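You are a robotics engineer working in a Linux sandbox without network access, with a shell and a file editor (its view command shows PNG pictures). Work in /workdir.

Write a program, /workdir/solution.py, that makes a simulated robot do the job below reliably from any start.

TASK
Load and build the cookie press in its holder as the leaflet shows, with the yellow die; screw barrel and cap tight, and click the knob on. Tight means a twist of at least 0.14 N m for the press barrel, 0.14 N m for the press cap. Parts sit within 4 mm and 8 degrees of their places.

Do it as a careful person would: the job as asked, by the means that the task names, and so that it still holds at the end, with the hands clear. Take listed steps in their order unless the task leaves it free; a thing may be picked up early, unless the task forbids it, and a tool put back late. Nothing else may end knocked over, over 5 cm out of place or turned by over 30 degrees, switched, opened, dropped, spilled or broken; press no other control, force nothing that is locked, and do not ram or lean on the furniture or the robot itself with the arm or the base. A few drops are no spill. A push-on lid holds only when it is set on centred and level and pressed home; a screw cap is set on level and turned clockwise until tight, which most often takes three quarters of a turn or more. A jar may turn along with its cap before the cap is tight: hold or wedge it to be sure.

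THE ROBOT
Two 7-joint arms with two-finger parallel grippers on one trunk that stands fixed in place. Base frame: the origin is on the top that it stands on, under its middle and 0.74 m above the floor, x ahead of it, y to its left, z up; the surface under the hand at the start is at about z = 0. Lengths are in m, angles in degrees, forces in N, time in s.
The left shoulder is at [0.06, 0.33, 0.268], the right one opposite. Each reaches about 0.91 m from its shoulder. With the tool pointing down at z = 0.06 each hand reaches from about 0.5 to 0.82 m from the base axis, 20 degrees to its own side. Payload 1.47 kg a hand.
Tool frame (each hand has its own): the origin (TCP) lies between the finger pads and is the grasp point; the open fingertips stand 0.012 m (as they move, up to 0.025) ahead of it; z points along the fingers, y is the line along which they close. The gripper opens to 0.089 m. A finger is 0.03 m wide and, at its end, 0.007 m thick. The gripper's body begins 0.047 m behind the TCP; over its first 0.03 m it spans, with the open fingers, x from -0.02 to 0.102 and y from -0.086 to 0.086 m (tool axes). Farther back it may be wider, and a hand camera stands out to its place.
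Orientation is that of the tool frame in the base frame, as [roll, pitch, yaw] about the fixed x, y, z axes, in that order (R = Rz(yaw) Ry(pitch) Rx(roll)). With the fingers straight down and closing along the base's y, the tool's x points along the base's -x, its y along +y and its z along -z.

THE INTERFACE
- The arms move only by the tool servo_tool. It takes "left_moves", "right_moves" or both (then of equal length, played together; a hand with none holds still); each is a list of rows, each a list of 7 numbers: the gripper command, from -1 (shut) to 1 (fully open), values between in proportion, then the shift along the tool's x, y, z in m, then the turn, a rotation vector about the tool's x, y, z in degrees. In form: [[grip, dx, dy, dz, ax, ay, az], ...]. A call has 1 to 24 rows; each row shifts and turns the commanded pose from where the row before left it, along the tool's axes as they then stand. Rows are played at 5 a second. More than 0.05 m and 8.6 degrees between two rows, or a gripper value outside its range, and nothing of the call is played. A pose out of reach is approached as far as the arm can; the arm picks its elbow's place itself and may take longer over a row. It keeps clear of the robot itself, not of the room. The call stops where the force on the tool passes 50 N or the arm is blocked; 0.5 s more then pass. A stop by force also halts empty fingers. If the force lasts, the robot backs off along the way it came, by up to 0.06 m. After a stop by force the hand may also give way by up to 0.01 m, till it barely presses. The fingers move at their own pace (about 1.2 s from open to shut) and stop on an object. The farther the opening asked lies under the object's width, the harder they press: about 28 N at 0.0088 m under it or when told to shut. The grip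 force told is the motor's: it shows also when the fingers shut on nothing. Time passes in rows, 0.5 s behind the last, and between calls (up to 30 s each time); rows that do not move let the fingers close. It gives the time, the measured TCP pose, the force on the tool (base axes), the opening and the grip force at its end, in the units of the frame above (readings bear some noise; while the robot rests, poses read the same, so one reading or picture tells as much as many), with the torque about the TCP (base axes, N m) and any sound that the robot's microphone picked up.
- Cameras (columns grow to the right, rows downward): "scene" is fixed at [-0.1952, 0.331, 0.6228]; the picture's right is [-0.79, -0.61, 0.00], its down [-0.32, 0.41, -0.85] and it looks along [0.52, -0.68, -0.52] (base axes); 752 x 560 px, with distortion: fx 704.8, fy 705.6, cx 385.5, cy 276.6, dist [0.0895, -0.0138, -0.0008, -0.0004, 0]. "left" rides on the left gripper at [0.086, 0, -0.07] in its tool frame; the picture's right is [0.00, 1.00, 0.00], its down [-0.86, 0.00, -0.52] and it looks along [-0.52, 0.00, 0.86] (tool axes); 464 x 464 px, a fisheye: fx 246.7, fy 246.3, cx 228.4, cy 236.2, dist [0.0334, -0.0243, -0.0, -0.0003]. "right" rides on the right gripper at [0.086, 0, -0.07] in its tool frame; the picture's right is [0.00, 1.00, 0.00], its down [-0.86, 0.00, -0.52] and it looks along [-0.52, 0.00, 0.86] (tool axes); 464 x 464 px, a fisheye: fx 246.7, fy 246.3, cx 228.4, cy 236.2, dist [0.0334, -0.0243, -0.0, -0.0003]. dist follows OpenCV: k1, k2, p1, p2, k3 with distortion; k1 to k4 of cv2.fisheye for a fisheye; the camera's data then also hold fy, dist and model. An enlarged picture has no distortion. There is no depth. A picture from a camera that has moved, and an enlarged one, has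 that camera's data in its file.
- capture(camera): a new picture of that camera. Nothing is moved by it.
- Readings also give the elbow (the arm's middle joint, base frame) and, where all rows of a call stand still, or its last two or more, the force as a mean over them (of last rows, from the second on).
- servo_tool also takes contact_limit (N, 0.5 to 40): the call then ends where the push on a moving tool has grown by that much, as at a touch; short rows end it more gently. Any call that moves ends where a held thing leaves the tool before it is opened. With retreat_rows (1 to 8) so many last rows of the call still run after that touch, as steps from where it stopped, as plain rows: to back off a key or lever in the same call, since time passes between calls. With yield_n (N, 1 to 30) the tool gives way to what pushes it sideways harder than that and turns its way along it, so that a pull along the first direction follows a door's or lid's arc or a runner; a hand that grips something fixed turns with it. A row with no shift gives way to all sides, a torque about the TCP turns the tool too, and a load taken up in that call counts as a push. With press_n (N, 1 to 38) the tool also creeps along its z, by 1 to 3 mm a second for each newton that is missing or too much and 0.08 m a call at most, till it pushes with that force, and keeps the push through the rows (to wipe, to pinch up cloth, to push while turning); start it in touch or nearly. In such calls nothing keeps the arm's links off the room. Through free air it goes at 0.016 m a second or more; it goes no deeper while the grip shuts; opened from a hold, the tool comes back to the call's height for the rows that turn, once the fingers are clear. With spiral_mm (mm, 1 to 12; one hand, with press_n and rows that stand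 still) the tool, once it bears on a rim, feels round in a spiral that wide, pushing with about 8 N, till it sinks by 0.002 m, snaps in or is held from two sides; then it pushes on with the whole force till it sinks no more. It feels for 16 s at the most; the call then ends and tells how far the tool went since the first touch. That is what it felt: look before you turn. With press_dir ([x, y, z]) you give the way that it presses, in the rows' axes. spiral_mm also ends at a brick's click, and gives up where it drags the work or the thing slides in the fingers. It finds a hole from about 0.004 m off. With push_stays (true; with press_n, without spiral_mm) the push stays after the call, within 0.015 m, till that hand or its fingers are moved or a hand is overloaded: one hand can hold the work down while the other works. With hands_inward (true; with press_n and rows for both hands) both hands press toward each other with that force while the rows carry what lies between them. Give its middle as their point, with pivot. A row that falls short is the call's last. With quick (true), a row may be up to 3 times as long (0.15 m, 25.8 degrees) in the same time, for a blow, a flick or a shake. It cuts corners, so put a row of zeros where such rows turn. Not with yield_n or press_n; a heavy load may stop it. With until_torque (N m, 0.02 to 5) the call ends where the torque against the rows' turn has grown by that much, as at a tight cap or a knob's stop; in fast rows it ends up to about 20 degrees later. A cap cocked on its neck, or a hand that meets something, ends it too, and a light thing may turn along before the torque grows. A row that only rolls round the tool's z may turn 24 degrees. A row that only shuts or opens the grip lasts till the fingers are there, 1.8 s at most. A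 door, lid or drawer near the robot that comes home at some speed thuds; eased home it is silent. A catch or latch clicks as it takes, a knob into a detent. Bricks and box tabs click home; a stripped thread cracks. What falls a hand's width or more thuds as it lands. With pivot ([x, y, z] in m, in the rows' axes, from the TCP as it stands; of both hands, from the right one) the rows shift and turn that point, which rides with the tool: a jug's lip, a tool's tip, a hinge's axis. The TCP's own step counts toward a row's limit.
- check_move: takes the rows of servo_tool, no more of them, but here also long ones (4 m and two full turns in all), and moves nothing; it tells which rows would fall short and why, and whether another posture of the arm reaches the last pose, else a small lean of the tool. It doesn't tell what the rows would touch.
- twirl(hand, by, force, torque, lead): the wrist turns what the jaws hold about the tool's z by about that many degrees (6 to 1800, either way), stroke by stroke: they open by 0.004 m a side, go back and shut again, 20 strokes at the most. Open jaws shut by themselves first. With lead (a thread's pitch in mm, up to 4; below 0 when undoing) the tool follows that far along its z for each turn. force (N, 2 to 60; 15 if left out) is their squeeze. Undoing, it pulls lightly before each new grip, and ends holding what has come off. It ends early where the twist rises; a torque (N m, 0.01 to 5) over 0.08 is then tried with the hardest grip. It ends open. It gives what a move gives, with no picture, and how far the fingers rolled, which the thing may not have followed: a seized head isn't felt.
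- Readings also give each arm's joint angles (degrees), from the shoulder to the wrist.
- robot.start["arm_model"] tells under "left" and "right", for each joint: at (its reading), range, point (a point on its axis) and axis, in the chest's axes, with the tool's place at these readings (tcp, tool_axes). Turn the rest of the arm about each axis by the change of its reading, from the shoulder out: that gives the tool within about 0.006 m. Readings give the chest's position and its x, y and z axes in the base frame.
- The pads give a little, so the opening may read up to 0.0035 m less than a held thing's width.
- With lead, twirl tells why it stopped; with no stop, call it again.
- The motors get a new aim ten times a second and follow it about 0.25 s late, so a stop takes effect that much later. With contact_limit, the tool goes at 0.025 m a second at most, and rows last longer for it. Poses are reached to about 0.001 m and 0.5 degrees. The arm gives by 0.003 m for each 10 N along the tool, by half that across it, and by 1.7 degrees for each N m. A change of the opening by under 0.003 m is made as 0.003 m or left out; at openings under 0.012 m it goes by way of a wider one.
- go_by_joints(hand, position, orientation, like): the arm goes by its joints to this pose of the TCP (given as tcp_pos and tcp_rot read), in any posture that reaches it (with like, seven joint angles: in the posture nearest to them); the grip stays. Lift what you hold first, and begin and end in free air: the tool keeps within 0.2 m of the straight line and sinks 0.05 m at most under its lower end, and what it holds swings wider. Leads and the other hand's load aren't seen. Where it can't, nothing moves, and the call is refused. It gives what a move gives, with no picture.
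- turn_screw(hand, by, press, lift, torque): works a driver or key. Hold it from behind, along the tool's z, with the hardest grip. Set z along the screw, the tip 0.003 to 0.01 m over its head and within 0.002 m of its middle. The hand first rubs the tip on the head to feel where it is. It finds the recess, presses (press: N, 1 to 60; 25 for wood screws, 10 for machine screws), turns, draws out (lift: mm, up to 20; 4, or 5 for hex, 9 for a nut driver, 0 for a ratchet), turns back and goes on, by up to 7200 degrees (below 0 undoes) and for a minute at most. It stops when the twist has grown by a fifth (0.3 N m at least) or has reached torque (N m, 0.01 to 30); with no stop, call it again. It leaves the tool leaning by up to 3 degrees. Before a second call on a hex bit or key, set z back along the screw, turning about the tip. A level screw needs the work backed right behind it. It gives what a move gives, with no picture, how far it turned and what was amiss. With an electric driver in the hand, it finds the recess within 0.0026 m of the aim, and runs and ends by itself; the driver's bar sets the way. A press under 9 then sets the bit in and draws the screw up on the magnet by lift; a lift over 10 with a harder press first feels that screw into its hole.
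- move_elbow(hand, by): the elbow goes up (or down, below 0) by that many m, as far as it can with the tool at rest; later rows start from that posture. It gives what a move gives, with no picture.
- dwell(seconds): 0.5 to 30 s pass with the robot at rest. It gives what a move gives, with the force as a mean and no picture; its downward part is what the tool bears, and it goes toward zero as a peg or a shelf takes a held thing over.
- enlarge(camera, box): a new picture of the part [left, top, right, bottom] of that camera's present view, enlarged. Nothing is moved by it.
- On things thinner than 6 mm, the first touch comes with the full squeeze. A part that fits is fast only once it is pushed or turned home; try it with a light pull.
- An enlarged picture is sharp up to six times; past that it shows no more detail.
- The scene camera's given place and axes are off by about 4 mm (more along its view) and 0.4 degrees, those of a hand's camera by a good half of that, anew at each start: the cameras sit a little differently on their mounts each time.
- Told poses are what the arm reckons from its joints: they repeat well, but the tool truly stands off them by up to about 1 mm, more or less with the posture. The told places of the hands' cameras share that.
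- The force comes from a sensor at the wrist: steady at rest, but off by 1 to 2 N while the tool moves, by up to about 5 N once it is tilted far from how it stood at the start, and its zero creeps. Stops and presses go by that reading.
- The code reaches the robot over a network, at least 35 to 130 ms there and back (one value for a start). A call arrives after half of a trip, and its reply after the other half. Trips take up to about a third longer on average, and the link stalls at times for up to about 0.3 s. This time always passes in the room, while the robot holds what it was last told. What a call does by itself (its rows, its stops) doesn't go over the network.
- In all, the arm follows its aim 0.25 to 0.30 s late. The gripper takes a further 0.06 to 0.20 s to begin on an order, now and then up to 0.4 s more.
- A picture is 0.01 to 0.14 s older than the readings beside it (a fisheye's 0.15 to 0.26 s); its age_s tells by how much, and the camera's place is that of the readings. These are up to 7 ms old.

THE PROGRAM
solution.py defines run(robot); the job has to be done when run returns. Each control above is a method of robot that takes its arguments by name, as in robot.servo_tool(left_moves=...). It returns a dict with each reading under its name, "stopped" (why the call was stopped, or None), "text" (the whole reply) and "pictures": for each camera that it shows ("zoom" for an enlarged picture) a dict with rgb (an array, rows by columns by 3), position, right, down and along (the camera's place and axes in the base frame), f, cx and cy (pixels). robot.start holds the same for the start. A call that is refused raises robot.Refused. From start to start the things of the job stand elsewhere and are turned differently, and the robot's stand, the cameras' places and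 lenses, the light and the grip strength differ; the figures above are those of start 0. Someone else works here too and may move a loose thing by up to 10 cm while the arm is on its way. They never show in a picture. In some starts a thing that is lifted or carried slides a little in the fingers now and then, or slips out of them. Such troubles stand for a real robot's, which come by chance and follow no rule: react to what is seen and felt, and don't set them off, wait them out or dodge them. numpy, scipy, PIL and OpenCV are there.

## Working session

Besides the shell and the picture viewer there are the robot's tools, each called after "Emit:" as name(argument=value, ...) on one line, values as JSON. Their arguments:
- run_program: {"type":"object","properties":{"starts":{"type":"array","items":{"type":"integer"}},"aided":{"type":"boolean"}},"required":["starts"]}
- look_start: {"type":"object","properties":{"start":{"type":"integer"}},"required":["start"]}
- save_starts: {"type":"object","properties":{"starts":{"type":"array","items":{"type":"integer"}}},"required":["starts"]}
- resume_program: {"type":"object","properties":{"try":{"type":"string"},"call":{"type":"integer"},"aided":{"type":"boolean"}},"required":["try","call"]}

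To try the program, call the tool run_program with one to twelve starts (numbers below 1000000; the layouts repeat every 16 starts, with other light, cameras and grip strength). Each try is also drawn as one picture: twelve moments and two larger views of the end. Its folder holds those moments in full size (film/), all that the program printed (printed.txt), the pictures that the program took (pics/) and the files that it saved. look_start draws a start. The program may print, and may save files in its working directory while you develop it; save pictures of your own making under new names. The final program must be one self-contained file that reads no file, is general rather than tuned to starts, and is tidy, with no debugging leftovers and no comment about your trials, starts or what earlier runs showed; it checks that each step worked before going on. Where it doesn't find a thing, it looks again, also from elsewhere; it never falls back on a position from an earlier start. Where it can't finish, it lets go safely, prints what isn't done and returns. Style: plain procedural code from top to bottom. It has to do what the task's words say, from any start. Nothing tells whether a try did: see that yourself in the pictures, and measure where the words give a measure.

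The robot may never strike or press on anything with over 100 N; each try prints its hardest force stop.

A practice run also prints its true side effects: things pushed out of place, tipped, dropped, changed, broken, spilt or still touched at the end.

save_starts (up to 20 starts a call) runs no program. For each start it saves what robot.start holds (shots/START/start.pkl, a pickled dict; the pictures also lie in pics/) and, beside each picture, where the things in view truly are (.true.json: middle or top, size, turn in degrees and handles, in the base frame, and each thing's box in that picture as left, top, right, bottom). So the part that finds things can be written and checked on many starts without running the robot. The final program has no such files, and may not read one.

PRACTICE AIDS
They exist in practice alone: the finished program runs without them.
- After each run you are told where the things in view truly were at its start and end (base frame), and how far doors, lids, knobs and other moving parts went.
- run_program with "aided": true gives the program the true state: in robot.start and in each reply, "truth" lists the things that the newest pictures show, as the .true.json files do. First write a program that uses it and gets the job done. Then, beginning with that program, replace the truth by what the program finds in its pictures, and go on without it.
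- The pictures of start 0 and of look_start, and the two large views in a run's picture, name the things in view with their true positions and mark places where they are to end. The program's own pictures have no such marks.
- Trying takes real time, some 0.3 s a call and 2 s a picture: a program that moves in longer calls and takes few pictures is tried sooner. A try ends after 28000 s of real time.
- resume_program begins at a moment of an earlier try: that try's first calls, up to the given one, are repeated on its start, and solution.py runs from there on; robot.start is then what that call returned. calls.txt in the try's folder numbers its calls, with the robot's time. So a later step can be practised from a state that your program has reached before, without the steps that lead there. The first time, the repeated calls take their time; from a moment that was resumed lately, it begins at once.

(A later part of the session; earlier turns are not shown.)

```bash
cd /workdir; ls; ls src dev runs shots; wc -l src/*; cat src/a_head.py src/b_arm.py src/c_move.py
```

```text
dev
pics
runs
shots
solution.py
src
start0
v
dev:
base.py
body.py
e1.py
e2.py
e3.py
e4.py
e4b.py
e5.py
e5_full.py
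e6.py
kin.py
mont.py
t.py
truth.py
util.py

runs:
002_start0
003_start0
004_start9
005_start2
006_start9
007_start9
008_start9
009_start9
010_start9
011_start9
012_start9
013_start9
014_start9
015_start22
015_start24
016_start16
016_start17
016_start18
016_start19
016_start20
016_start21
016_start23
016_start25
016_start26
016_start27
016_start30
016_start31

shots:
0
1
10
11
12
13
14
15
2
3
4
5
6
7
8
9

src:
a_head.py
b_arm.py
c_move.py
d_see.py
e_fit.py
f_find.py
   61 src/a_head.py
  174 src/b_arm.py
  119 src/c_move.py
  126 src/d_see.py
   86 src/e_fit.py
  175 src/f_find.py
  741 total
"""Loads and builds the cookie press in its holder.

The parts are found in the hand cameras' pictures and fitted in the leaflet's order. One hand, the
builder, fits them all from straight above. A part that it can't take that way (it lies on its side,
or stands too near the wall or the robot) is first set upright on a free spot.
Lengths are in m, angles in degrees, forces in N.
"""
import cv2
import numpy as np
from scipy import ndimage
from scipy.optimize import least_squares
from scipy.spatial.transform import Rotation

HANDS = ("right", "left")
OTHER = {"left": "right", "right": "left"}
PARKED = {"left": [0, -30, 0, 130, 0, 80, 0], "right": [0, -40, 0, 80, 0, 140, 0]}
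UP = np.array([0.0, 0.0, 1.0])
FULL_OPENING = 0.089
LEAFLET_WIDTH = 0.42
FOLDED = np.array([0.0, 0.0, 0.0, 180.0, 0.0, 0.0, 0.0])

# The arm's links as capsules (link, from, to, radius), measured from its foot in the posture FOLDED.
LINKS = [
    (0, (0, 0, 0.0), (0, 0, 0.15), 0.052),
    (1, (0, 0, 0.19), (0, 0, 0.267), 0.052),
    (2, (0, 0.075, 0.267), (0, 0.075, 0.37), 0.052),
    (2, (0, 0.035, 0.395), (0, 0, 0.42), 0.05),
    (3, (0, 0, 0.46), (0.01, 0.03, 0.51), 0.05),
    (3, (0.03, 0.025, 0.54), (0.0525, 0.015, 0.56), 0.052),
    (4, (0.0525, -0.08, 0.56), (0.12, -0.06, 0.49), 0.055),
    (4, (0.13, -0.01, 0.46), (0.13, 0, 0.39), 0.047),
    (5, (0.13, -0.02, 0.35), (0.13, -0.055, 0.30), 0.036),
    (5, (0.13, -0.058, 0.26), (0.13, -0.06, 0.2185), 0.04),
    (6, (0.13, 0, 0.2185), (0.206, 0, 0.215), 0.044),
    (6, (0.17, 0, 0.19), (0.206, 0, 0.15), 0.042),
]
# The mast between the arms as balls (x, y, z, radius).
MAST = [(0, 0, 0.02, 0.055), (0, 0, 0.065, 0.045), (0.035, 0, 0.11, 0.04), (-0.06, 0, 0.11, 0.045)] + [
    (0, 0, z, 0.03) for z in np.arange(0.11, 0.9, 0.04)]

# What the program knows so far: the robot, its last readings and the things on the table.
S = {}


def turn(axis, degrees):
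    """Rotation matrix (or a stack of them) about a unit axis."""
    return Rotation.from_rotvec(np.radians(np.asarray(degrees, float))[..., None] * np.asarray(axis, float)).as_matrix()


def unit(vector):
    return vector / np.linalg.norm(vector, axis=-1, keepdims=True)


def angle_between(a, b):
    return np.degrees(np.arccos(np.clip(np.sum(unit(a) * unit(b), axis=-1), -1, 1)))


def tool_axes(yaw, lean=0.0):
    """The tool pointing down with its camera toward yaw; a lean above 0 lowers the camera."""
    return turn(UP, yaw) @ turn([0, 1, 0], lean) @ np.diag([1.0, -1.0, -1.0])


# ---------------------------------------------------------------- the arms' geometry

def link_frames(points, axes, change):
    """How each link is turned and shifted by a change of the joint angles (one change a row)."""
    R = np.tile(np.eye(3), (len(change), 1, 1))
    t = np.zeros((len(change), 3))
    frames = [(R, t)]
    for i in range(7):
        pivot = R @ points[i] + t
        R = R @ turn(axes[i], change[:, i])
        t = pivot - R @ points[i]
        frames.append((R, t))
    return frames


def learn_arm(hand):
    """Restates the robot's arm model in the posture FOLDED and covers the links with balls."""
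    start = S["robot"].start
    model = start["arm_model"][hand]
    points = np.array(model["point"]) + start["chest position"]
    axes = unit(np.array(model["axis"]))
    frames = [(R[0], t[0]) for R, t in link_frames(points, axes, (FOLDED - model["at"])[None])]
    R, t = frames[7]
    arm = {"points": np.array([Ri @ p + ti for (Ri, ti), p in zip(frames, points)]),
           "axes": np.array([Ri @ a for (Ri, _), a in zip(frames, axes)]),
           "tcp": R @ (np.array(model["tcp"]) + start["chest position"]) + t,
           "tool": R @ Rotation.from_matrix(np.array(model["tool_axes"]).T).as_matrix(),
           "range": np.array(model["range"])}
    arm["foot"] = arm["points"][0] * [1, 1, 0]
    balls = []
    for link, a, b, radius in LINKS:
        count = int(np.linalg.norm(np.subtract(a, b)) / 0.045) + 2
        balls += [(link, *(arm["foot"] + p), radius) for p in np.linspace(a, b, count)]
    arm["balls"] = np.array(balls)
    return arm


def forward(hand, q):
    """TCP places, tool axes and link frames for a stack of postures."""
    arm = S["arm"][hand]
    frames = link_frames(arm["points"], arm["axes"], np.atleast_2d(q) - FOLDED)
    R, t = frames[7]
    return R @ arm["tcp"] + t, R @ arm["tool"], frames


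def inverse(hand, p, R, q, joints=range(7), rounds=10):
    """Postures near q that reach the poses (p, R) by the given joints, and which of them are sound."""
    arm, joints, q = S["arm"][hand], list(joints), np.array(q, float)
    for _ in range(rounds):
        tcp, tool, frames = forward(hand, q)
        error = np.c_[p - tcp, 0.3 * Rotation.from_matrix(R @ tool.transpose(0, 2, 1)).as_rotvec()]
        axes = np.stack([frames[i][0] @ arm["axes"][i] for i in joints], 1)
        points = np.stack([frames[i][0] @ arm["points"][i] + frames[i][1] for i in joints], 1)
        J = np.concatenate([np.cross(axes, tcp[:, None] - points), 0.3 * axes], 2)
        step = (J @ np.linalg.solve(J.transpose(0, 2, 1) @ J + 2e-5 * np.eye(6), error[..., None]))[..., 0]
        q[:, joints] += np.degrees(step / np.maximum(1, np.abs(step).max(1, keepdims=True) / 0.5))
    q[:, 6] = (q[:, 6] + 180) % 360 - 180
    low, high = arm["range"][:, 0] + [8, 8, 8, 42, 8, 8, 5], arm["range"][:, 1] - [8, 8, 8, 3, 8, 8, 5]
    return q, (np.linalg.norm(error, axis=1) < 0.001) & np.all((q > low) & (q < high), axis=1)


def postures(hand, p, R, swivels=(0, -25, 25, -50, 50, -80, 80)):
    """Postures with the elbow up or swung aside for each pose: (index of the pose, posture)."""
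    arm = S["arm"][hand]
    index = np.repeat(np.arange(len(R)), len(swivels))
    p, R = np.broadcast_to(p, (len(R), 3))[index], R[index]
    wrist = p - 0.25 * R[:, :, 2] - arm["foot"]
    bearing = np.degrees(np.arctan2(wrist[:, 1], wrist[:, 0]))
    roll = (bearing - np.degrees(np.arctan2(R[:, 0, 1], -R[:, 1, 1])) + 180) % 360 - 180
    sense = np.sign(arm["axes"][0, 2])
    q = np.tile([0.0, 0, 0, 135, 0, 45, 0], (len(index), 1))
    q[:, 2] = np.tile(swivels, len(index) // len(swivels))
    q[:, 0], q[:, 6] = sense * bearing - q[:, 2], sense * roll
    q, sound = inverse(hand, p, R, q, joints=(0, 1, 3, 4, 5, 6), rounds=14)
    return index[sound], q[sound]


def tip_reach(opening):
    """How far the fingertips stand ahead of the TCP: they swing on links of 55 mm."""
    return np.sqrt(0.055 ** 2 - (opening / 2 - 0.009) ** 2) - 0.030


def hand_balls(opening):
    """The gripper as balls (x, y, z, radius) in the tool frame; the first 18 are the fingers' ends."""
    tip, y = tip_reach(opening), opening / 2
    sides = (-1, 1)
    balls = [(x, s * (y + r - 0.0005), tip - back, r) for s in sides for x in (-0.0115, 0, 0.0115)
             for back, r in ((0.0035, 0.004), (0.012, 0.0045), (0.023, 0.0055))]
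    for s in sides:
        balls += [(x, s * (y + 0.008), tip - 0.036, 0.009) for x in (-0.008, 0.008)]
        balls += [(0, s * (y + 0.017), tip - 0.048, 0.013), (0, s * (y + 0.026), tip - 0.062, 0.015),
                  (0, s * 0.033, -0.068, 0.021), (0, s * 0.026, -0.097, 0.03), (0, s * 0.042, -0.14, 0.014),
                  (-0.037, s * 0.01, -0.11, 0.02)]
    balls += [(0, 0, -0.068, 0.022), (0, 0, -0.13, 0.04), (0.086, 0, -0.074, 0.022), (0.058, 0, -0.097, 0.012)]
    return np.array(balls)


def arm_balls(hand, frames):
    balls = S["arm"][hand]["balls"]
    links = balls[:, 0].astype(int)
    centres = np.stack([frames[k][0] @ p + frames[k][1] for k, p in zip(links, balls[:, 1:4])], 1)
    return centres, balls[:, 4], links


def robot_balls(hand, q, opening=FULL_OPENING):
    """An arm and its gripper in one posture, as balls in the base frame."""
    tcp, tool, frames = forward(hand, q)
    centres, radii, _ = arm_balls(hand, frames)
    gripper = hand_balls(opening)
    return np.r_[np.c_[centres[0], radii], np.c_[gripper[:, :3] @ tool[0].T + tcp[0], gripper[:, 3]]]


def gap_to_balls(centres, radii, others, other_radii):
    square = (np.sum(centres ** 2, -1)[..., None] + np.sum(others ** 2, -1)[..., None, :]
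              - 2 * centres @ np.swapaxes(others, -1, -2))
    return (np.sqrt(np.maximum(square, 0)) - radii[:, None] - other_radii).min(axis=(1, 2))


def gap_to_room(centres, radii):
    """Least distance from the balls to the walls and the leaflets, each bounded by planes."""
    gap = np.full(len(centres), 1.0)
    for planes in S["walls"] + S["leaflets"]:
        gap = np.minimum(gap, ((centres @ planes[:, :3].T - planes[:, 3]).max(2) - radii).min(1))
    return gap


def gap_to_posts(centres, radii, posts):
    """Least distance from the balls to upright cylinders (x, y, radius, height)."""
    gap = np.full(len(centres), 1.0)
    for x, y, radius, height in posts:
        aside = np.hypot(centres[..., 0] - x, centres[..., 1] - y) - radius
        above = centres[..., 2] - height
        outside = np.hypot(np.maximum(aside, 0), np.maximum(above, 0)) + np.minimum(np.maximum(aside, above), 0)
        gap = np.minimum(gap, (outside - radii).min(1))
    return gap


def clearance(hand, q, balls, posts, other, floor=0.0):
    """Room to spare in each posture; below 0 is too close.

    balls are the gripper and its load, posts the things on the table, other the other arm's balls.
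    """
    tcp, tool, frames = forward(hand, q)
    centres, radii, links = arm_balls(hand, frames)
    gripper = np.einsum("nij,kj->nki", tool, balls[:, :3]) + tcp[:, None]
    end = np.concatenate([centres[:, links >= 5], gripper[:, 18:]], 1)
    end_radii = np.r_[radii[links >= 5], balls[18:, 3]]
    moving = np.concatenate([centres[:, links >= 2], gripper], 1)
    moving_radii = np.r_[radii[links >= 2], balls[:, 3]]
    mast = np.array(MAST)
    gaps = [gap_to_room(centres[:, links >= 2], radii[links >= 2]) - 0.015,
            gap_to_room(gripper, balls[:, 3]) - 0.005,
            gap_to_posts(gripper, balls[:, 3], posts) - 0.002,
            gap_to_posts(centres[:, links >= 5], radii[links >= 5], posts) - 0.015,
            gap_to_balls(end, end_radii, centres[:, links <= 2], radii[links <= 2]) - 0.008,
            gap_to_balls(gripper[:, :18], balls[:18, 3], centres[:, links == 0], radii[links == 0]) - 0.012,
            gap_to_balls(moving, moving_radii, mast[:, :3], mast[:, 3]) - 0.008,
            gap_to_balls(moving, moving_radii, other[:, :3], other[:, 3]) - 0.012]
    if floor:
        gaps.append((gripper[..., 2] - balls[:, 3]).min(1) - floor)
    else:
        body = len(hand_balls(0.0))
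        gaps.append((gripper[:, 18:body, 2] - balls[18:body, 3]).min(1) - 0.005)
    return np.min(gaps, axis=0)


def wedge(middle, back, width):
    """A leaflet on its stand, as planes (normal, offset), from the middle of its front edge."""
    side = np.cross(UP, back)
    face = -0.892 * back + 0.452 * UP
    return np.array([[*face, face @ middle], [*UP, 0.268], [*side, side @ middle + width / 2],
                     [*-side, -side @ middle + width / 2], [*back, back @ middle + 0.2]])


# ---------------------------------------------------------------- moving

def call(control, **arguments):
    """Calls one of the robot's controls and keeps its readings."""
    reply = getattr(S["robot"], control)(**arguments)
    if "left_tcp_pos" in reply:
        S["now"] = reply
    return reply


def tool_pose(hand):
    angles = S["now"][hand + "_tcp_rot"]
    return np.array(S["now"][hand + "_tcp_pos"]), Rotation.from_euler("xyz", angles, degrees=True).as_matrix()


def posture(hand):
    return np.array(S["now"][hand + "_joint angles"])


def opening(hand):
    return S["now"][hand + "_width"]


def play(hand, steps, **options):
    """Plays steps (shift, turn) with the present grip; returns why it was stopped, or None."""
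    rows = [[S["grip"][hand]] + [float(x) for x in step] for step in steps]
    for first in range(0, len(rows), 24):
        reply = call("servo_tool", **{hand + "_moves": rows[first:first + 24]}, **options)
        if reply["stopped"]:
            return reply["stopped"]
    return None


def set_grip(hand, width, rows=1):
    S["grip"][hand] = float(np.clip(2 * width / FULL_OPENING - 1, -1, 1))
    play(hand, np.zeros((rows, 6)))


def straight_steps(hand, p, R, pace):
    p0, R0 = tool_pose(hand)
    swing = Rotation.from_matrix(R0.T @ R).as_rotvec(degrees=True)
    count = int(max(np.linalg.norm(p - p0) / pace, np.linalg.norm(swing) / 8)) + 1
    axes = R0 @ Rotation.from_rotvec(np.arange(count)[:, None] * swing / count, degrees=True).as_matrix()
    return [np.r_[Ri.T @ (p - p0), swing] / count for Ri in axes]


def move(hand, p, R=None, pace=0.025, **options):
    """Moves the tool along a straight line; returns why it was stopped, or None."""
    return play(hand, straight_steps(hand, p, tool_pose(hand)[1] if R is None else R, pace), **options)


def align(hand, p, R):
    """Moves the tool to a near pose and takes out what error is left."""
    for _ in range(4):
        p0, R0 = tool_pose(hand)
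        if np.linalg.norm(p - p0) < 0.0003 and Rotation.from_matrix(R0.T @ R).magnitude() < 0.005:
            break
        if move(hand, p, R):
            break


def route_clearance(hand, corners, *scene):
    """Least clearance along routes given by their corner postures, shaped (route, corner, joint)."""
    share = np.linspace(0, 1, 26)[1:, None]
    q = corners[:, :-1, None] * (1 - share) + corners[:, 1:, None] * share
    return clearance(hand, q.reshape(-1, 7), *scene).reshape(len(corners), -1).min(1)


def find_route(hand, start, goal, balls, posts, other):
    """Corner postures of a clear way through joint space that keeps the hand up, or None."""
    tcp, tool, _ = forward(hand, [start, goal])
    lowest = (np.einsum("nj,kj->nk", tool[:, 2], balls[:, :3]) + tcp[:, 2:] - balls[:, 3]).min()
    scene = balls, posts, other, max(min(S["headroom"], lowest - 0.006), 0.001)
    need = min(0.003, clearance(hand, [start, goal], *scene).min() - 0.001)
    if route_clearance(hand, np.array([[start, goal]]), *scene)[0] >= need:
        return [goal]
    limits = S["arm"][hand]["range"]
    for shares, spread in (([0.5], 8), ([0.5], 18), ([0.1, 0.9], 12), ([0.5], 30), ([0.1, 0.9], 22), ([0.2, 0.8], 35)):
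        vias = start + np.array(shares)[:, None] * (goal - start)
        vias = vias + S["random"].normal(size=(400, len(shares), 7)) * spread * [1, 1, 1, 1, 1, 1, 2.5]
        vias = np.clip(vias, limits[:, 0] + 8, limits[:, 1] - 8)
        vias = vias[clearance(hand, vias.reshape(-1, 7), *scene).reshape(400, -1).min(1) > 0.01][:60]
        if len(vias):
            routes = np.concatenate([np.tile(start, (len(vias), 1, 1)), vias, np.tile(goal, (len(vias), 1, 1))], 1)
            length = np.linalg.norm(np.diff(routes, axis=1) * [1, 1, 1, 1, 1, 1, 0.4], axis=2).sum(1)
            length[route_clearance(hand, routes, *scene) < need] = np.inf
            if np.isfinite(length.min()):
                return list(routes[np.argmin(length), 1:])
    return None


def other_arm(hand):
    """The other arm as it stands now."""
    return robot_balls(OTHER[hand], posture(OTHER[hand]), opening(OTHER[hand]))


def travel(hand, goal, balls, posts):
    """Takes the arm to a posture through free air; tells whether it got there."""
    for _ in range(3):
        route = find_route(hand, posture(hand), np.asarray(goal, float), balls, posts, other_arm(hand))
        if route is None:
            return False
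        try:
            for corner in route:
                start = posture(hand)
                count = int(np.max(np.abs(corner - start) / [35, 35, 35, 35, 45, 45, 170])) + 1
                for q in np.linspace(start, corner, count + 1)[1:]:
                    tcp, tool, _ = forward(hand, q)
                    angles = Rotation.from_matrix(tool[0]).as_euler("xyz", degrees=True)
                    reply = call("go_by_joints", hand=hand, position=tcp[0].tolist(),
                                 orientation=angles.tolist(), like=q.tolist())
                    if reply["stopped"]:
                        print("Stopped on the way:", reply["stopped"])
                        return False
            return True
        except S["robot"].Refused as refusal:
            print("Refused:", refusal)
    return False
```

```bash
cd /workdir; cat src/d_see.py src/e_fit.py src/f_find.py
```

```text
# ---------------------------------------------------------------- pictures

def corrected(picture, offset):
    """A picture's camera data with the mounting error (shift, turn; in its own axes) taken out."""
    axes = np.c_[picture["right"], picture["down"], picture["along"]]
    return dict(picture, eye=picture["position"] + axes @ offset[:3],
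                axes=axes @ Rotation.from_rotvec(offset[3:]).as_matrix())


def project(view, points):
    """Pixels (column, row) of points in the base frame."""
    x, y, z = np.moveaxis((points - view["eye"]) @ view["axes"], -1, 0)
    if view.get("model") == "fisheye":
        radius = np.maximum(np.hypot(x, y), 1e-9)
        angle = np.arctan2(radius, z)
        bent = np.minimum(angle, 1.3) ** 2
        scale = angle * (1 + sum(k * bent ** (i + 1) for i, k in enumerate(view["dist"]))) / radius
    else:
        scale = 1 / np.maximum(z, 1e-3)
    return np.stack([view["cx"] + view["f"] * x * scale, view["cy"] + view.get("fy", view["f"]) * y * scale], -1)


def sample(image, pixels):
    pixels = np.clip(pixels, -9, 9999).astype(np.float32)
    return cv2.remap(image, pixels[..., 0], pixels[..., 1], cv2.INTER_LINEAR)


def unhidden(view, balls):
    """1 where a picture's line of sight passes all the balls, 0 where it doesn't or is black."""
    ticks = np.arange(1.5, len(view["rgb"]), 4)
    x, y = np.meshgrid((ticks - view["cx"]) / view["f"], (ticks - view["cy"]) / view["f"])
    radius = np.hypot(x, y)
    depth = radius / np.tan(radius) if view.get("model") == "fisheye" else np.ones_like(x)
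    rays = unit(np.stack([x, y, depth], -1)) @ view["axes"].T
    away = balls[:, :3] - view["eye"]
    distance = np.linalg.norm(away, axis=1)
    outside = distance > balls[:, 3] + 0.005
    hit = rays @ away[outside].T > np.sqrt(distance[outside] ** 2 - balls[outside, 3] ** 2)
    clear = ~ndimage.binary_dilation(hit.any(2) | (radius > 1.04))
    return cv2.resize(clear.astype(np.float32), view["rgb"].shape[1::-1], interpolation=cv2.INTER_NEAREST)


def hand_view(hand, picture):
    """A hand camera's picture with its true place, and a mask of what the robot and the press leave clear."""
    view = corrected(picture, S["offset"][hand])
    balls = [robot_balls(h, posture(h), opening(h)) + [0, 0, 0, 0.004] for h in HANDS] + [np.array(MAST)]
    return dict(view, hand=hand, clear=unhidden(view, np.concatenate(balls)))


def wide_view(hand):
    return hand_view(hand, call("capture", camera=hand)["pictures"][hand])


def close_view(hand, point, radius):
    """An enlarged picture of the ball round a point, or None where the camera doesn't see it."""
    p, R = tool_pose(hand)
    view = dict(S["lens"][hand], eye=p + R @ S["lens"][hand]["eye"], axes=R @ S["lens"][hand]["axes"])
    half = radius / np.linalg.norm(point - view["eye"]) * view["f"]
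    middle = project(view, point)
    if np.linalg.norm(middle - [view["cx"], view["cy"]]) > 210:
        return None
    box = np.clip(np.r_[middle - half, middle + half], 0, len(view["rgb"])).astype(int).tolist()
    return hand_view(hand, call("enlarge", camera=hand, box=box)["pictures"]["zoom"])


def learn_lens(hand):
    """A hand camera's lens, with its place and axes in the tool frame."""
    p, R = tool_pose(hand)
    view = corrected(S["robot"].start["pictures"][hand], np.zeros(6))
    return dict(view, eye=R.T @ (view["eye"] - p), axes=R.T @ view["axes"])


def warmth(view):
    """Log of red over blue: low on the blue table, in light and in shade, and higher on every part."""
    levels = np.log(cv2.GaussianBlur(view["rgb"].astype(np.float32), (0, 0), 0.8) + 8)
    return levels[..., 0] - levels[..., 2]


# ---------------------------------------------------------------- the holder

SCREWS = np.array([[x, y, 0.013] for x in (-0.0329, 0.0329) for y in (-0.0438, 0.0438)])


def find_screws(view, holder):
    """Pixels of the holder's screw heads near where they are expected: [(which screw, pixel)]."""
    tone, found = warmth(view), []
    ticks = np.arange(-0.011, 0.011, 0.0002)
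    patch = np.stack(np.meshgrid(ticks, ticks, [0.0], indexing="ij"), -1)[:, :, 0]
    away = np.linalg.norm(patch, axis=2)
    head, collar = away < 0.0035, (away > 0.0045) & (away < 0.006)
    template = (collar / collar.sum() - head / head.sum()).astype(np.float32)[20:-20, 20:-20]
    for k, screw in enumerate(SCREWS @ turn(UP, holder[2]).T + [*holder[:2], 0]):
        score = cv2.filter2D(sample(tone, project(view, screw + patch)), -1, template) * (away < 0.007)
        centre = screw + patch[np.unravel_index(np.argmax(score), score.shape)]
        pixels = project(view, centre + patch)
        levels = sample(tone, pixels)
        wood = np.median(levels[collar])
        grey = (levels < wood - 0.5 * (wood - np.percentile(levels[head], 80))) & (away < 0.0055)
        inside = pixels[collar].min() > 0 and pixels[collar].max() < len(tone)
        if inside and score.max() > 0.4 and 0.85 < grey.sum() * 0.0002 ** 2 / (np.pi * 0.004 ** 2) < 1.12:
            found.append((k, project(view, centre + patch[grey].mean(0))))
    return found


def fit_holder(views, holder, offset=None):
    """The holder's (x, y, yaw) from its screws; with offset, also that mounting error of the camera."""
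    seen = [(view, find_screws(view, holder)) for view in views]
    if sum(len(screws) for _, screws in seen) < (2 if offset is None else 8):
        return None

    def misfit(x):
        screws = SCREWS @ turn(UP, x[2]).T + [*x[:2], 0]
        errors = [] if offset is None else [x[3:6] * 60, x[6:] * 30]
        for view, found in seen:
            view = view if offset is None else corrected(view, x[3:])
            errors += [(project(view, screws[k]) - pixel) * np.linalg.norm(screws[k] - view["eye"]) / view["f"] * 1000
                       for k, pixel in found]
        return np.concatenate(errors)

    guess = np.r_[holder, [] if offset is None else offset]
    fit = least_squares(misfit, guess, x_scale=np.r_[0.001, 0.001, 1, np.full(len(guess) - 3, 0.001)],
                        loss="soft_l1", f_scale=0.2)
    print('holder fit', [len(s) for _, s in seen], np.round(fit.x * np.r_[1000, 1000, 1, np.full(len(guess) - 3, 1000)], 2), 'rms', np.std(fit.fun).round(3))  # DEBUG
    return fit.x if np.median(np.abs(fit.fun)) < 0.5 else None


# ---------------------------------------------------------------- fitting a part's outline

def solid(profile):
    """Points of a round body, from its (radius, height) profile."""
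    around = turn(UP, np.arange(0, 360, 6.0))[:, :, 0]
    return np.concatenate([radius * around + height * UP for radius, height in profile])


def hexagon(apothem, corner, heights):
    """Points of a six-sided prism with cut corners; its flats face along y."""
    half = np.sqrt(corner ** 2 - apothem ** 2)
    return np.array([R @ [side * half, apothem, z] for R in turn(UP, np.arange(0, 360, 60.0))
                     for side in (-1, 1) for z in heights])


# Each part's convex body, standing on the origin.
BODY = {
    "holder": np.array([[x, y, z] for x in (-0.041, 0.041) for y in (-0.051, 0.051) for z in (0, 0.012)]),
    "ring": hexagon(0.027, 0.0301, (0.0005, 0.022)),
    "die": solid([(0.0195, 0), (0.0203, 0.0008), (0.0203, 0.007), (0.0193, 0.008)]),
    "barrel": solid([(0.0215, 0), (0.0222, 0.003), (0.0222, 0.085), (0.0215, 0.088)]),
    "cocoa": solid([(0.0158, 0), (0.0175, 0.002), (0.0175, 0.026), (0.0158, 0.028)]),
    "vanilla": solid([(0.0158, 0), (0.0175, 0.002), (0.0175, 0.026), (0.0158, 0.028)]),
    "piston": solid([(0.017, 0), (0.0186, 0.0015), (0.0186, 0.008), (0.017, 0.0095)]),
    "cap": solid([(0.026, 0), (0.0272, 0.001), (0.0272, 0.0148), (0.026, 0.016)]),
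    "knob": solid([(0.009, 0), (0.0135, 0.006), (0.015, 0.012), (0.0155, 0.019), (0.014, 0.024)]),
}
ROD = solid([(0.005, 0.0095), (0.005, 0.068), (0.0033, 0.07)])
# The rims (radius, height) of the holes that can be seen through.
BORE = {"ring": [(0.0165, 0.003), (0.0225, 0.022)], "die": [(0.009, 0.008)], "cap": [(0.0055, 0.016)]}
LYING_TILT = {"piston": 102.7, "knob": 85.0}


def outline(view, points, count=120):
    """Points spread along a convex body's outline in a picture, with their pixels and outward normals."""
    pixels = project(view, points)
    ring = cv2.convexHull(pixels.astype(np.float32), returnPoints=False)[:, 0]
    ring = np.r_[ring, ring[0]]
    edges = np.diff(pixels[ring], axis=0)
    length = np.r_[0, np.cumsum(np.linalg.norm(edges, axis=1))]
    at = (np.arange(count) + 0.5) / count * length[-1]
    k = np.searchsorted(length, at) - 1
    depth = (points[ring] - view["eye"]) @ view["axes"][:, 2]
    share = (at - length[k]) / (length[k + 1] - length[k])
    share = (share * depth[k] / (share * depth[k] + (1 - share) * depth[k + 1]))[:, None]
    spots = points[ring[k]] * (1 - share) + points[ring[k + 1]] * share
    return spots, project(view, spots), unit(edges[k])[:, ::-1] * [1, -1]


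def fit_outline(view, tone, body, pose, shifts, turns=(), reaches=(0.006, 0.003, 0.0015, 0.001), hidden=None):
    """Shifts and turns a body along the given directions until its outline lies on the fall in tone.

    Returns the pose and the share of the outline in view that meets an edge.
    """
    p, R = pose
    middle = (body.min(0) + body.max(0)) / 2
    support = 0.0
    for reach in reaches:
        spots, pixels, normals = outline(view, body @ R.T + p)
        centre = p + R @ middle
        scale = np.linalg.norm(project(view, centre + 0.001 * view["axes"][:, 0]) - project(view, centre)) / 0.001
        steps = np.arange(-int(reach * scale) - 4, int(reach * scale) + 4.5, 0.5)
        across = normals[:, None, None] * steps[:, None, None] + (normals[:, ::-1] * [1, -1])[:, None, None] * np.arange(-2, 3)[:, None]
        levels = sample(tone, (pixels[:, None, None] + across).reshape(len(pixels), -1, 2)).reshape(len(pixels), -1, 5).mean(2)
        fall = -ndimage.gaussian_filter1d(levels, 2.5, axis=1, order=1)
        best = np.argmax(fall * np.exp(-0.5 * (steps / (1.5 * steps[-1])) ** 2), axis=1)
        strength, miss = fall[np.arange(len(best)), best], steps[best] / scale
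        seen = np.all((pixels > 3) & (pixels < np.array(tone.shape[::-1]) - 4), axis=1)
        if hidden is not None:
            seen &= sample(hidden, pixels[None])[0] == 0
        if seen.sum() < 20:
            return pose, 0.0
        motions = [np.broadcast_to(d, spots.shape) for d in shifts] + [np.cross(a, spots - centre) / 0.03 for a in turns]
        J = np.stack([np.sum((project(view, spots + 1e-4 * m) - pixels) * normals, 1) for m in motions], 1) / (1e-4 * scale)
        trust = seen * np.clip(strength / 0.015, 0, 1)
        change = np.zeros(len(motions))
        for width in reach * np.array([1, 0.5, 0.3, 0.2, 0.2, 0.2]):
            weight = trust / (1 + ((miss - J @ change) / width) ** 2) ** 2
            change = np.linalg.solve((J.T * weight) @ J + 0.01 * np.eye(len(motions)), (J.T * weight) @ miss)
        support = np.mean(((np.abs(miss - J @ change) < max(0.0005, 1 / scale)) & (strength > 0.005))[seen])
        spin = sum((c / 0.03 * np.asarray(a) for c, a in zip(change[len(shifts):], turns)), np.zeros(3))
        R = Rotation.from_rotvec(spin).as_matrix() @ R
        p = centre + change[:len(shifts)] @ np.array(shifts) - R @ middle
    return (p, R), support



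# ---------------------------------------------------------------- finding things by colour and shape

COLOUR = {"holder": "brown", "ring": "red", "die": "yellow", "barrel": "light", "cocoa": "brown",
          "vanilla": "cream", "piston": "light", "cap": "red", "knob": "dark"}
CELL = 0.002
# The table as a map: a row for each x, a column for each y.
GRID = np.stack(np.meshgrid(np.arange(-0.08, 0.7, CELL), np.arange(-0.75, 0.5, CELL), [0.005], indexing="ij"), -1)[:, :, 0]


def log_colour(view):
    return np.log(cv2.GaussianBlur(view["rgb"].astype(np.float32), (0, 0), 0.7) + 8)


def table_colour(views):
    """The commonest colour on the table in front of the robot, as one camera shows it."""
    ahead = GRID[100:240:4, 170:420:4]
    levels = [sample(log_colour(view), project(view, ahead))[sample(view["clear"], project(view, ahead)) > 0.5]
              for view in views]
    return np.median(np.concatenate(levels), axis=0)


def mark_colours(view):
    """Adds a mask for each colour; hues are taken against the blue table, which evens out casts."""
    levels = log_colour(view) - S["table"][view["hand"]]
    redder, yellower = levels[..., 0] - levels[..., 1], levels[..., 1] - levels[..., 2]
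    bright = levels.mean(2)
    vivid = np.hypot(redder - 0.18, yellower - 0.14)
    hue = np.degrees(np.arctan2(yellower - 0.14, redder - 0.18))
    table = (np.hypot(redder, yellower) < 0.12) & (bright > -0.8)
    grey = (vivid < 0.115) & ~table
    masks = {"table": table, "light": grey & (bright > -0.45),
             "dark": (grey & (bright < -0.25)) | ((vivid < 0.25) & (bright < -0.8)),
             "red": (vivid > 0.14) & (hue > -11) & (hue < 17), "brown": (vivid > 0.13) & (hue > 19) & (hue < 66),
             "cream": (vivid > 0.13) & (vivid < 0.55) & (hue > 60) & (hue < 100),
             "yellow": (vivid > 0.45) & (hue > 66) & (hue < 100)}
    view.update({colour: mask.astype(np.float32) for colour, mask in masks.items()})
    return view


def votes(views, colour):
    """For each cell of the map, the share of the views of it that show a colour; NaN where none sees it."""
    hits, looks = 0.0, 0.0
    for view in views:
        if "cells" not in view:
            view["cells"] = project(view, GRID).astype(np.float32)
        clear = sample(view["clear"], view["cells"])
        hits, looks = hits + clear * sample(view[colour], view["cells"]), looks + clear
    return np.where(looks > 0.5, hits / np.maximum(looks, 0.5), np.nan)


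def find_room(views):
    """Finds the wall on the right and the leaflets, by where the blue table ends."""
    table = votes(views, "table")
    blue = ndimage.binary_opening(table > 0.5, iterations=4)
    first = [np.argmax(row) for row in blue[115:265] if row.any()]
    S["walls"] = [np.array([[0, 1, 0, GRID[0, int(np.median(first)), 1]]])]
    edge = np.nan_to_num(ndimage.shift(table, (3, 0), order=0) - ndimage.shift(table, (-3, 0), order=0))
    edge = ndimage.uniform_filter1d(edge, 4, axis=0) - 0.3 * np.isfinite(table)
    rows, columns = np.meshgrid(np.arange(200, 350), np.arange(edge.shape[1]), indexing="ij")
    slanted = {yaw: rows - np.tan(np.radians(yaw)) * (columns - 300) for yaw in np.arange(-12.0, 13)}
    S["leaflets"] = []
    for _ in range(2):
        scores = np.array([ndimage.uniform_filter1d(ndimage.map_coordinates(edge, [slant, columns], order=1),
                                                    int(LEAFLET_WIDTH / CELL), axis=1, mode="constant")
                           for slant in slanted.values()])
        k, i, j = np.unravel_index(np.argmax(scores), scores.shape)
        yaw = list(slanted)[k]
        middle = np.array([GRID[0, 0, 0] + slanted[yaw][i, j] * CELL, GRID[0, j, 1], 0])
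        if scores[k, i, j] > 0.1:
            S["leaflets"].append(wedge(middle, turn(UP, yaw)[:, 0], LEAFLET_WIDTH + 0.01))
            S["walls"].append(np.array([[-1, 0, 0, -middle[0] - 0.19]]))
            edge[:, np.abs(GRID[0, :, 1] - middle[1]) < LEAFLET_WIDTH / 2 + 0.02] = -1
    cells = GRID.reshape(-1, 1, 3)
    free = gap_to_room(cells, np.zeros(1)) > 0.008
    for foot, radius in [(S["arm"][hand]["foot"], 0.068) for hand in HANDS] + [(np.zeros(3), 0.058)]:
        free &= np.linalg.norm(cells[:, 0] - foot, axis=1) > radius
    S["worktop"] = free.reshape(table.shape) & (GRID[..., 0] > -0.04)


def resting_attitudes(name):
    """The ways a thing can lie on the table, as its axes; the upright ones come first."""
    turns = {"holder": np.arange(-90.0, 90, 6), "ring": np.arange(0.0, 60, 12)}.get(name, np.zeros(1))
    attitudes = list(turn(UP, turns))
    if name in ("ring", "cap", "knob"):
        attitudes += list(turn(UP, turns) @ turn([1, 0, 0], 180.0))
    if name != "holder":
        around = np.arange(0.0, 360 if name in ("ring", "cap", "knob", "piston") else 180, 15)
        attitudes += list(turn(UP, around) @ turn([1, 0, 0], LYING_TILT.get(name, 90.0)))
    return attitudes


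def pieces(name):
    return [BODY[name], ROD] if name == "piston" else [BODY[name]]


def on_table(name, middle, R):
    """The pose of a thing with these axes that lies on the table with its middle over a place."""
    points = np.concatenate(pieces(name)) @ R.T
    return np.r_[middle[:2] - (points.min(0) + points.max(0))[:2] / 2, -points[:, 2].min()], R


def middle_of(name, pose):
    points = np.concatenate(pieces(name))
    return pose[0] + pose[1] @ (points.min(0) + points.max(0)) / 2


def overlap(view, name, pose):
    """How well a thing's silhouette covers its colour in a view, and the shift that would centre it."""
    p, R = pose
    hulls = [project(view, points @ R.T + p) for points in pieces(name)]
    low, high = np.concatenate(hulls).min(0), np.concatenate(hulls).max(0)
    pad = int(0.2 * (high - low).min()) + 2
    corner = np.floor(low).astype(int) - pad
    size = np.ceil(high).astype(int) + pad - corner
    if np.any(size > 700) or np.any(high < 0) or np.any(low > len(view["rgb"])):
        return None

    def filled(pixels):
        polygon = cv2.convexHull(np.round((pixels - corner) * 8).astype(np.int32))
        return cv2.fillConvexPoly(np.zeros(size[::-1], np.uint8), polygon, 255, cv2.LINE_AA, 3) / 255.0

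    def cut(image):
        return cv2.warpAffine(image, np.c_[np.eye(2), -corner], tuple(size.tolist()), flags=cv2.INTER_NEAREST)

    shape = np.max([filled(hull) for hull in hulls], axis=0)
    clear = cut(view["clear"])
    if np.sum(shape * clear) < 0.7 * shape.sum():
        return None
    colour = cut(view[COLOUR[name]]) * clear * cv2.dilate(shape, np.ones((2 * pad - 1, 2 * pad - 1)))
    if name in BORE:
        shape = shape - np.min([filled(project(view, solid([rim]) @ R.T + p)) for rim in BORE[name]], axis=0)
    shape = np.maximum(shape, 0) * clear
    if colour.sum() < 0.1 * shape.sum():
        return 0.0, np.zeros(2)
    miss = np.subtract(ndimage.center_of_mass(colour), ndimage.center_of_mass(shape))[::-1]
    middle = middle_of(name, pose)
    slope = (project(view, middle + 0.001 * np.eye(3)[:2]) - project(view, middle)).T / 0.001
    return np.minimum(shape, colour).sum() / np.maximum(shape, colour).sum(), np.linalg.solve(slope, miss)


def match(views, name, pose):
    """Slides a thing over the table onto its colour; returns the overlap and the pose."""
    score = 0.0
    for _ in range(3):
        found = [result for result in (overlap(view, name, pose) for view in views) if result]
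        weights = np.array([result[0] for result in found]) ** 2
        if weights.sum() < 0.01:
            return 0.0, pose
        score = np.mean([result[0] for result in found])
        pose = pose[0] + np.r_[weights @ [result[1] for result in found] / weights.sum(), 0], pose[1]
    return score, pose


def find(name, views, area):
    """The pose in which a thing best explains a patch of its colour on the map, with the overlap."""
    patches = ndimage.binary_fill_holes(ndimage.binary_closing(votes(views, COLOUR[name]) > 0.4, iterations=1)) & area
    labels, count = ndimage.label(ndimage.binary_opening(patches, iterations=1))
    size = np.ptp(BODY[name], axis=0)
    best = 0.0, None
    for label in range(1, count + 1):
        cells = GRID[labels == label]
        if not 0.25 * size[0] * size.min() < len(cells) * CELL ** 2 < 5 * size[0] * size.max():
            continue
        middle = cells.mean(0)
        steep = sorted((view for view in views if sample(view["clear"], project(view, middle[None, None]))[0, 0] > 0.5),
                       key=lambda view: np.linalg.norm(view["eye"] - middle))
        tries = [match(steep[:2], name, on_table(name, middle, R)) for R in resting_attitudes(name)]
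        for _, pose in sorted(tries, key=lambda t: -t[0] - 0.03 * t[1][1][2, 2])[:2]:
            score, pose = match(steep[:5], name, pose)
            score += 0.03 * pose[1][2, 2]
            if score > best[0]:
                best = score, pose
    return best
```

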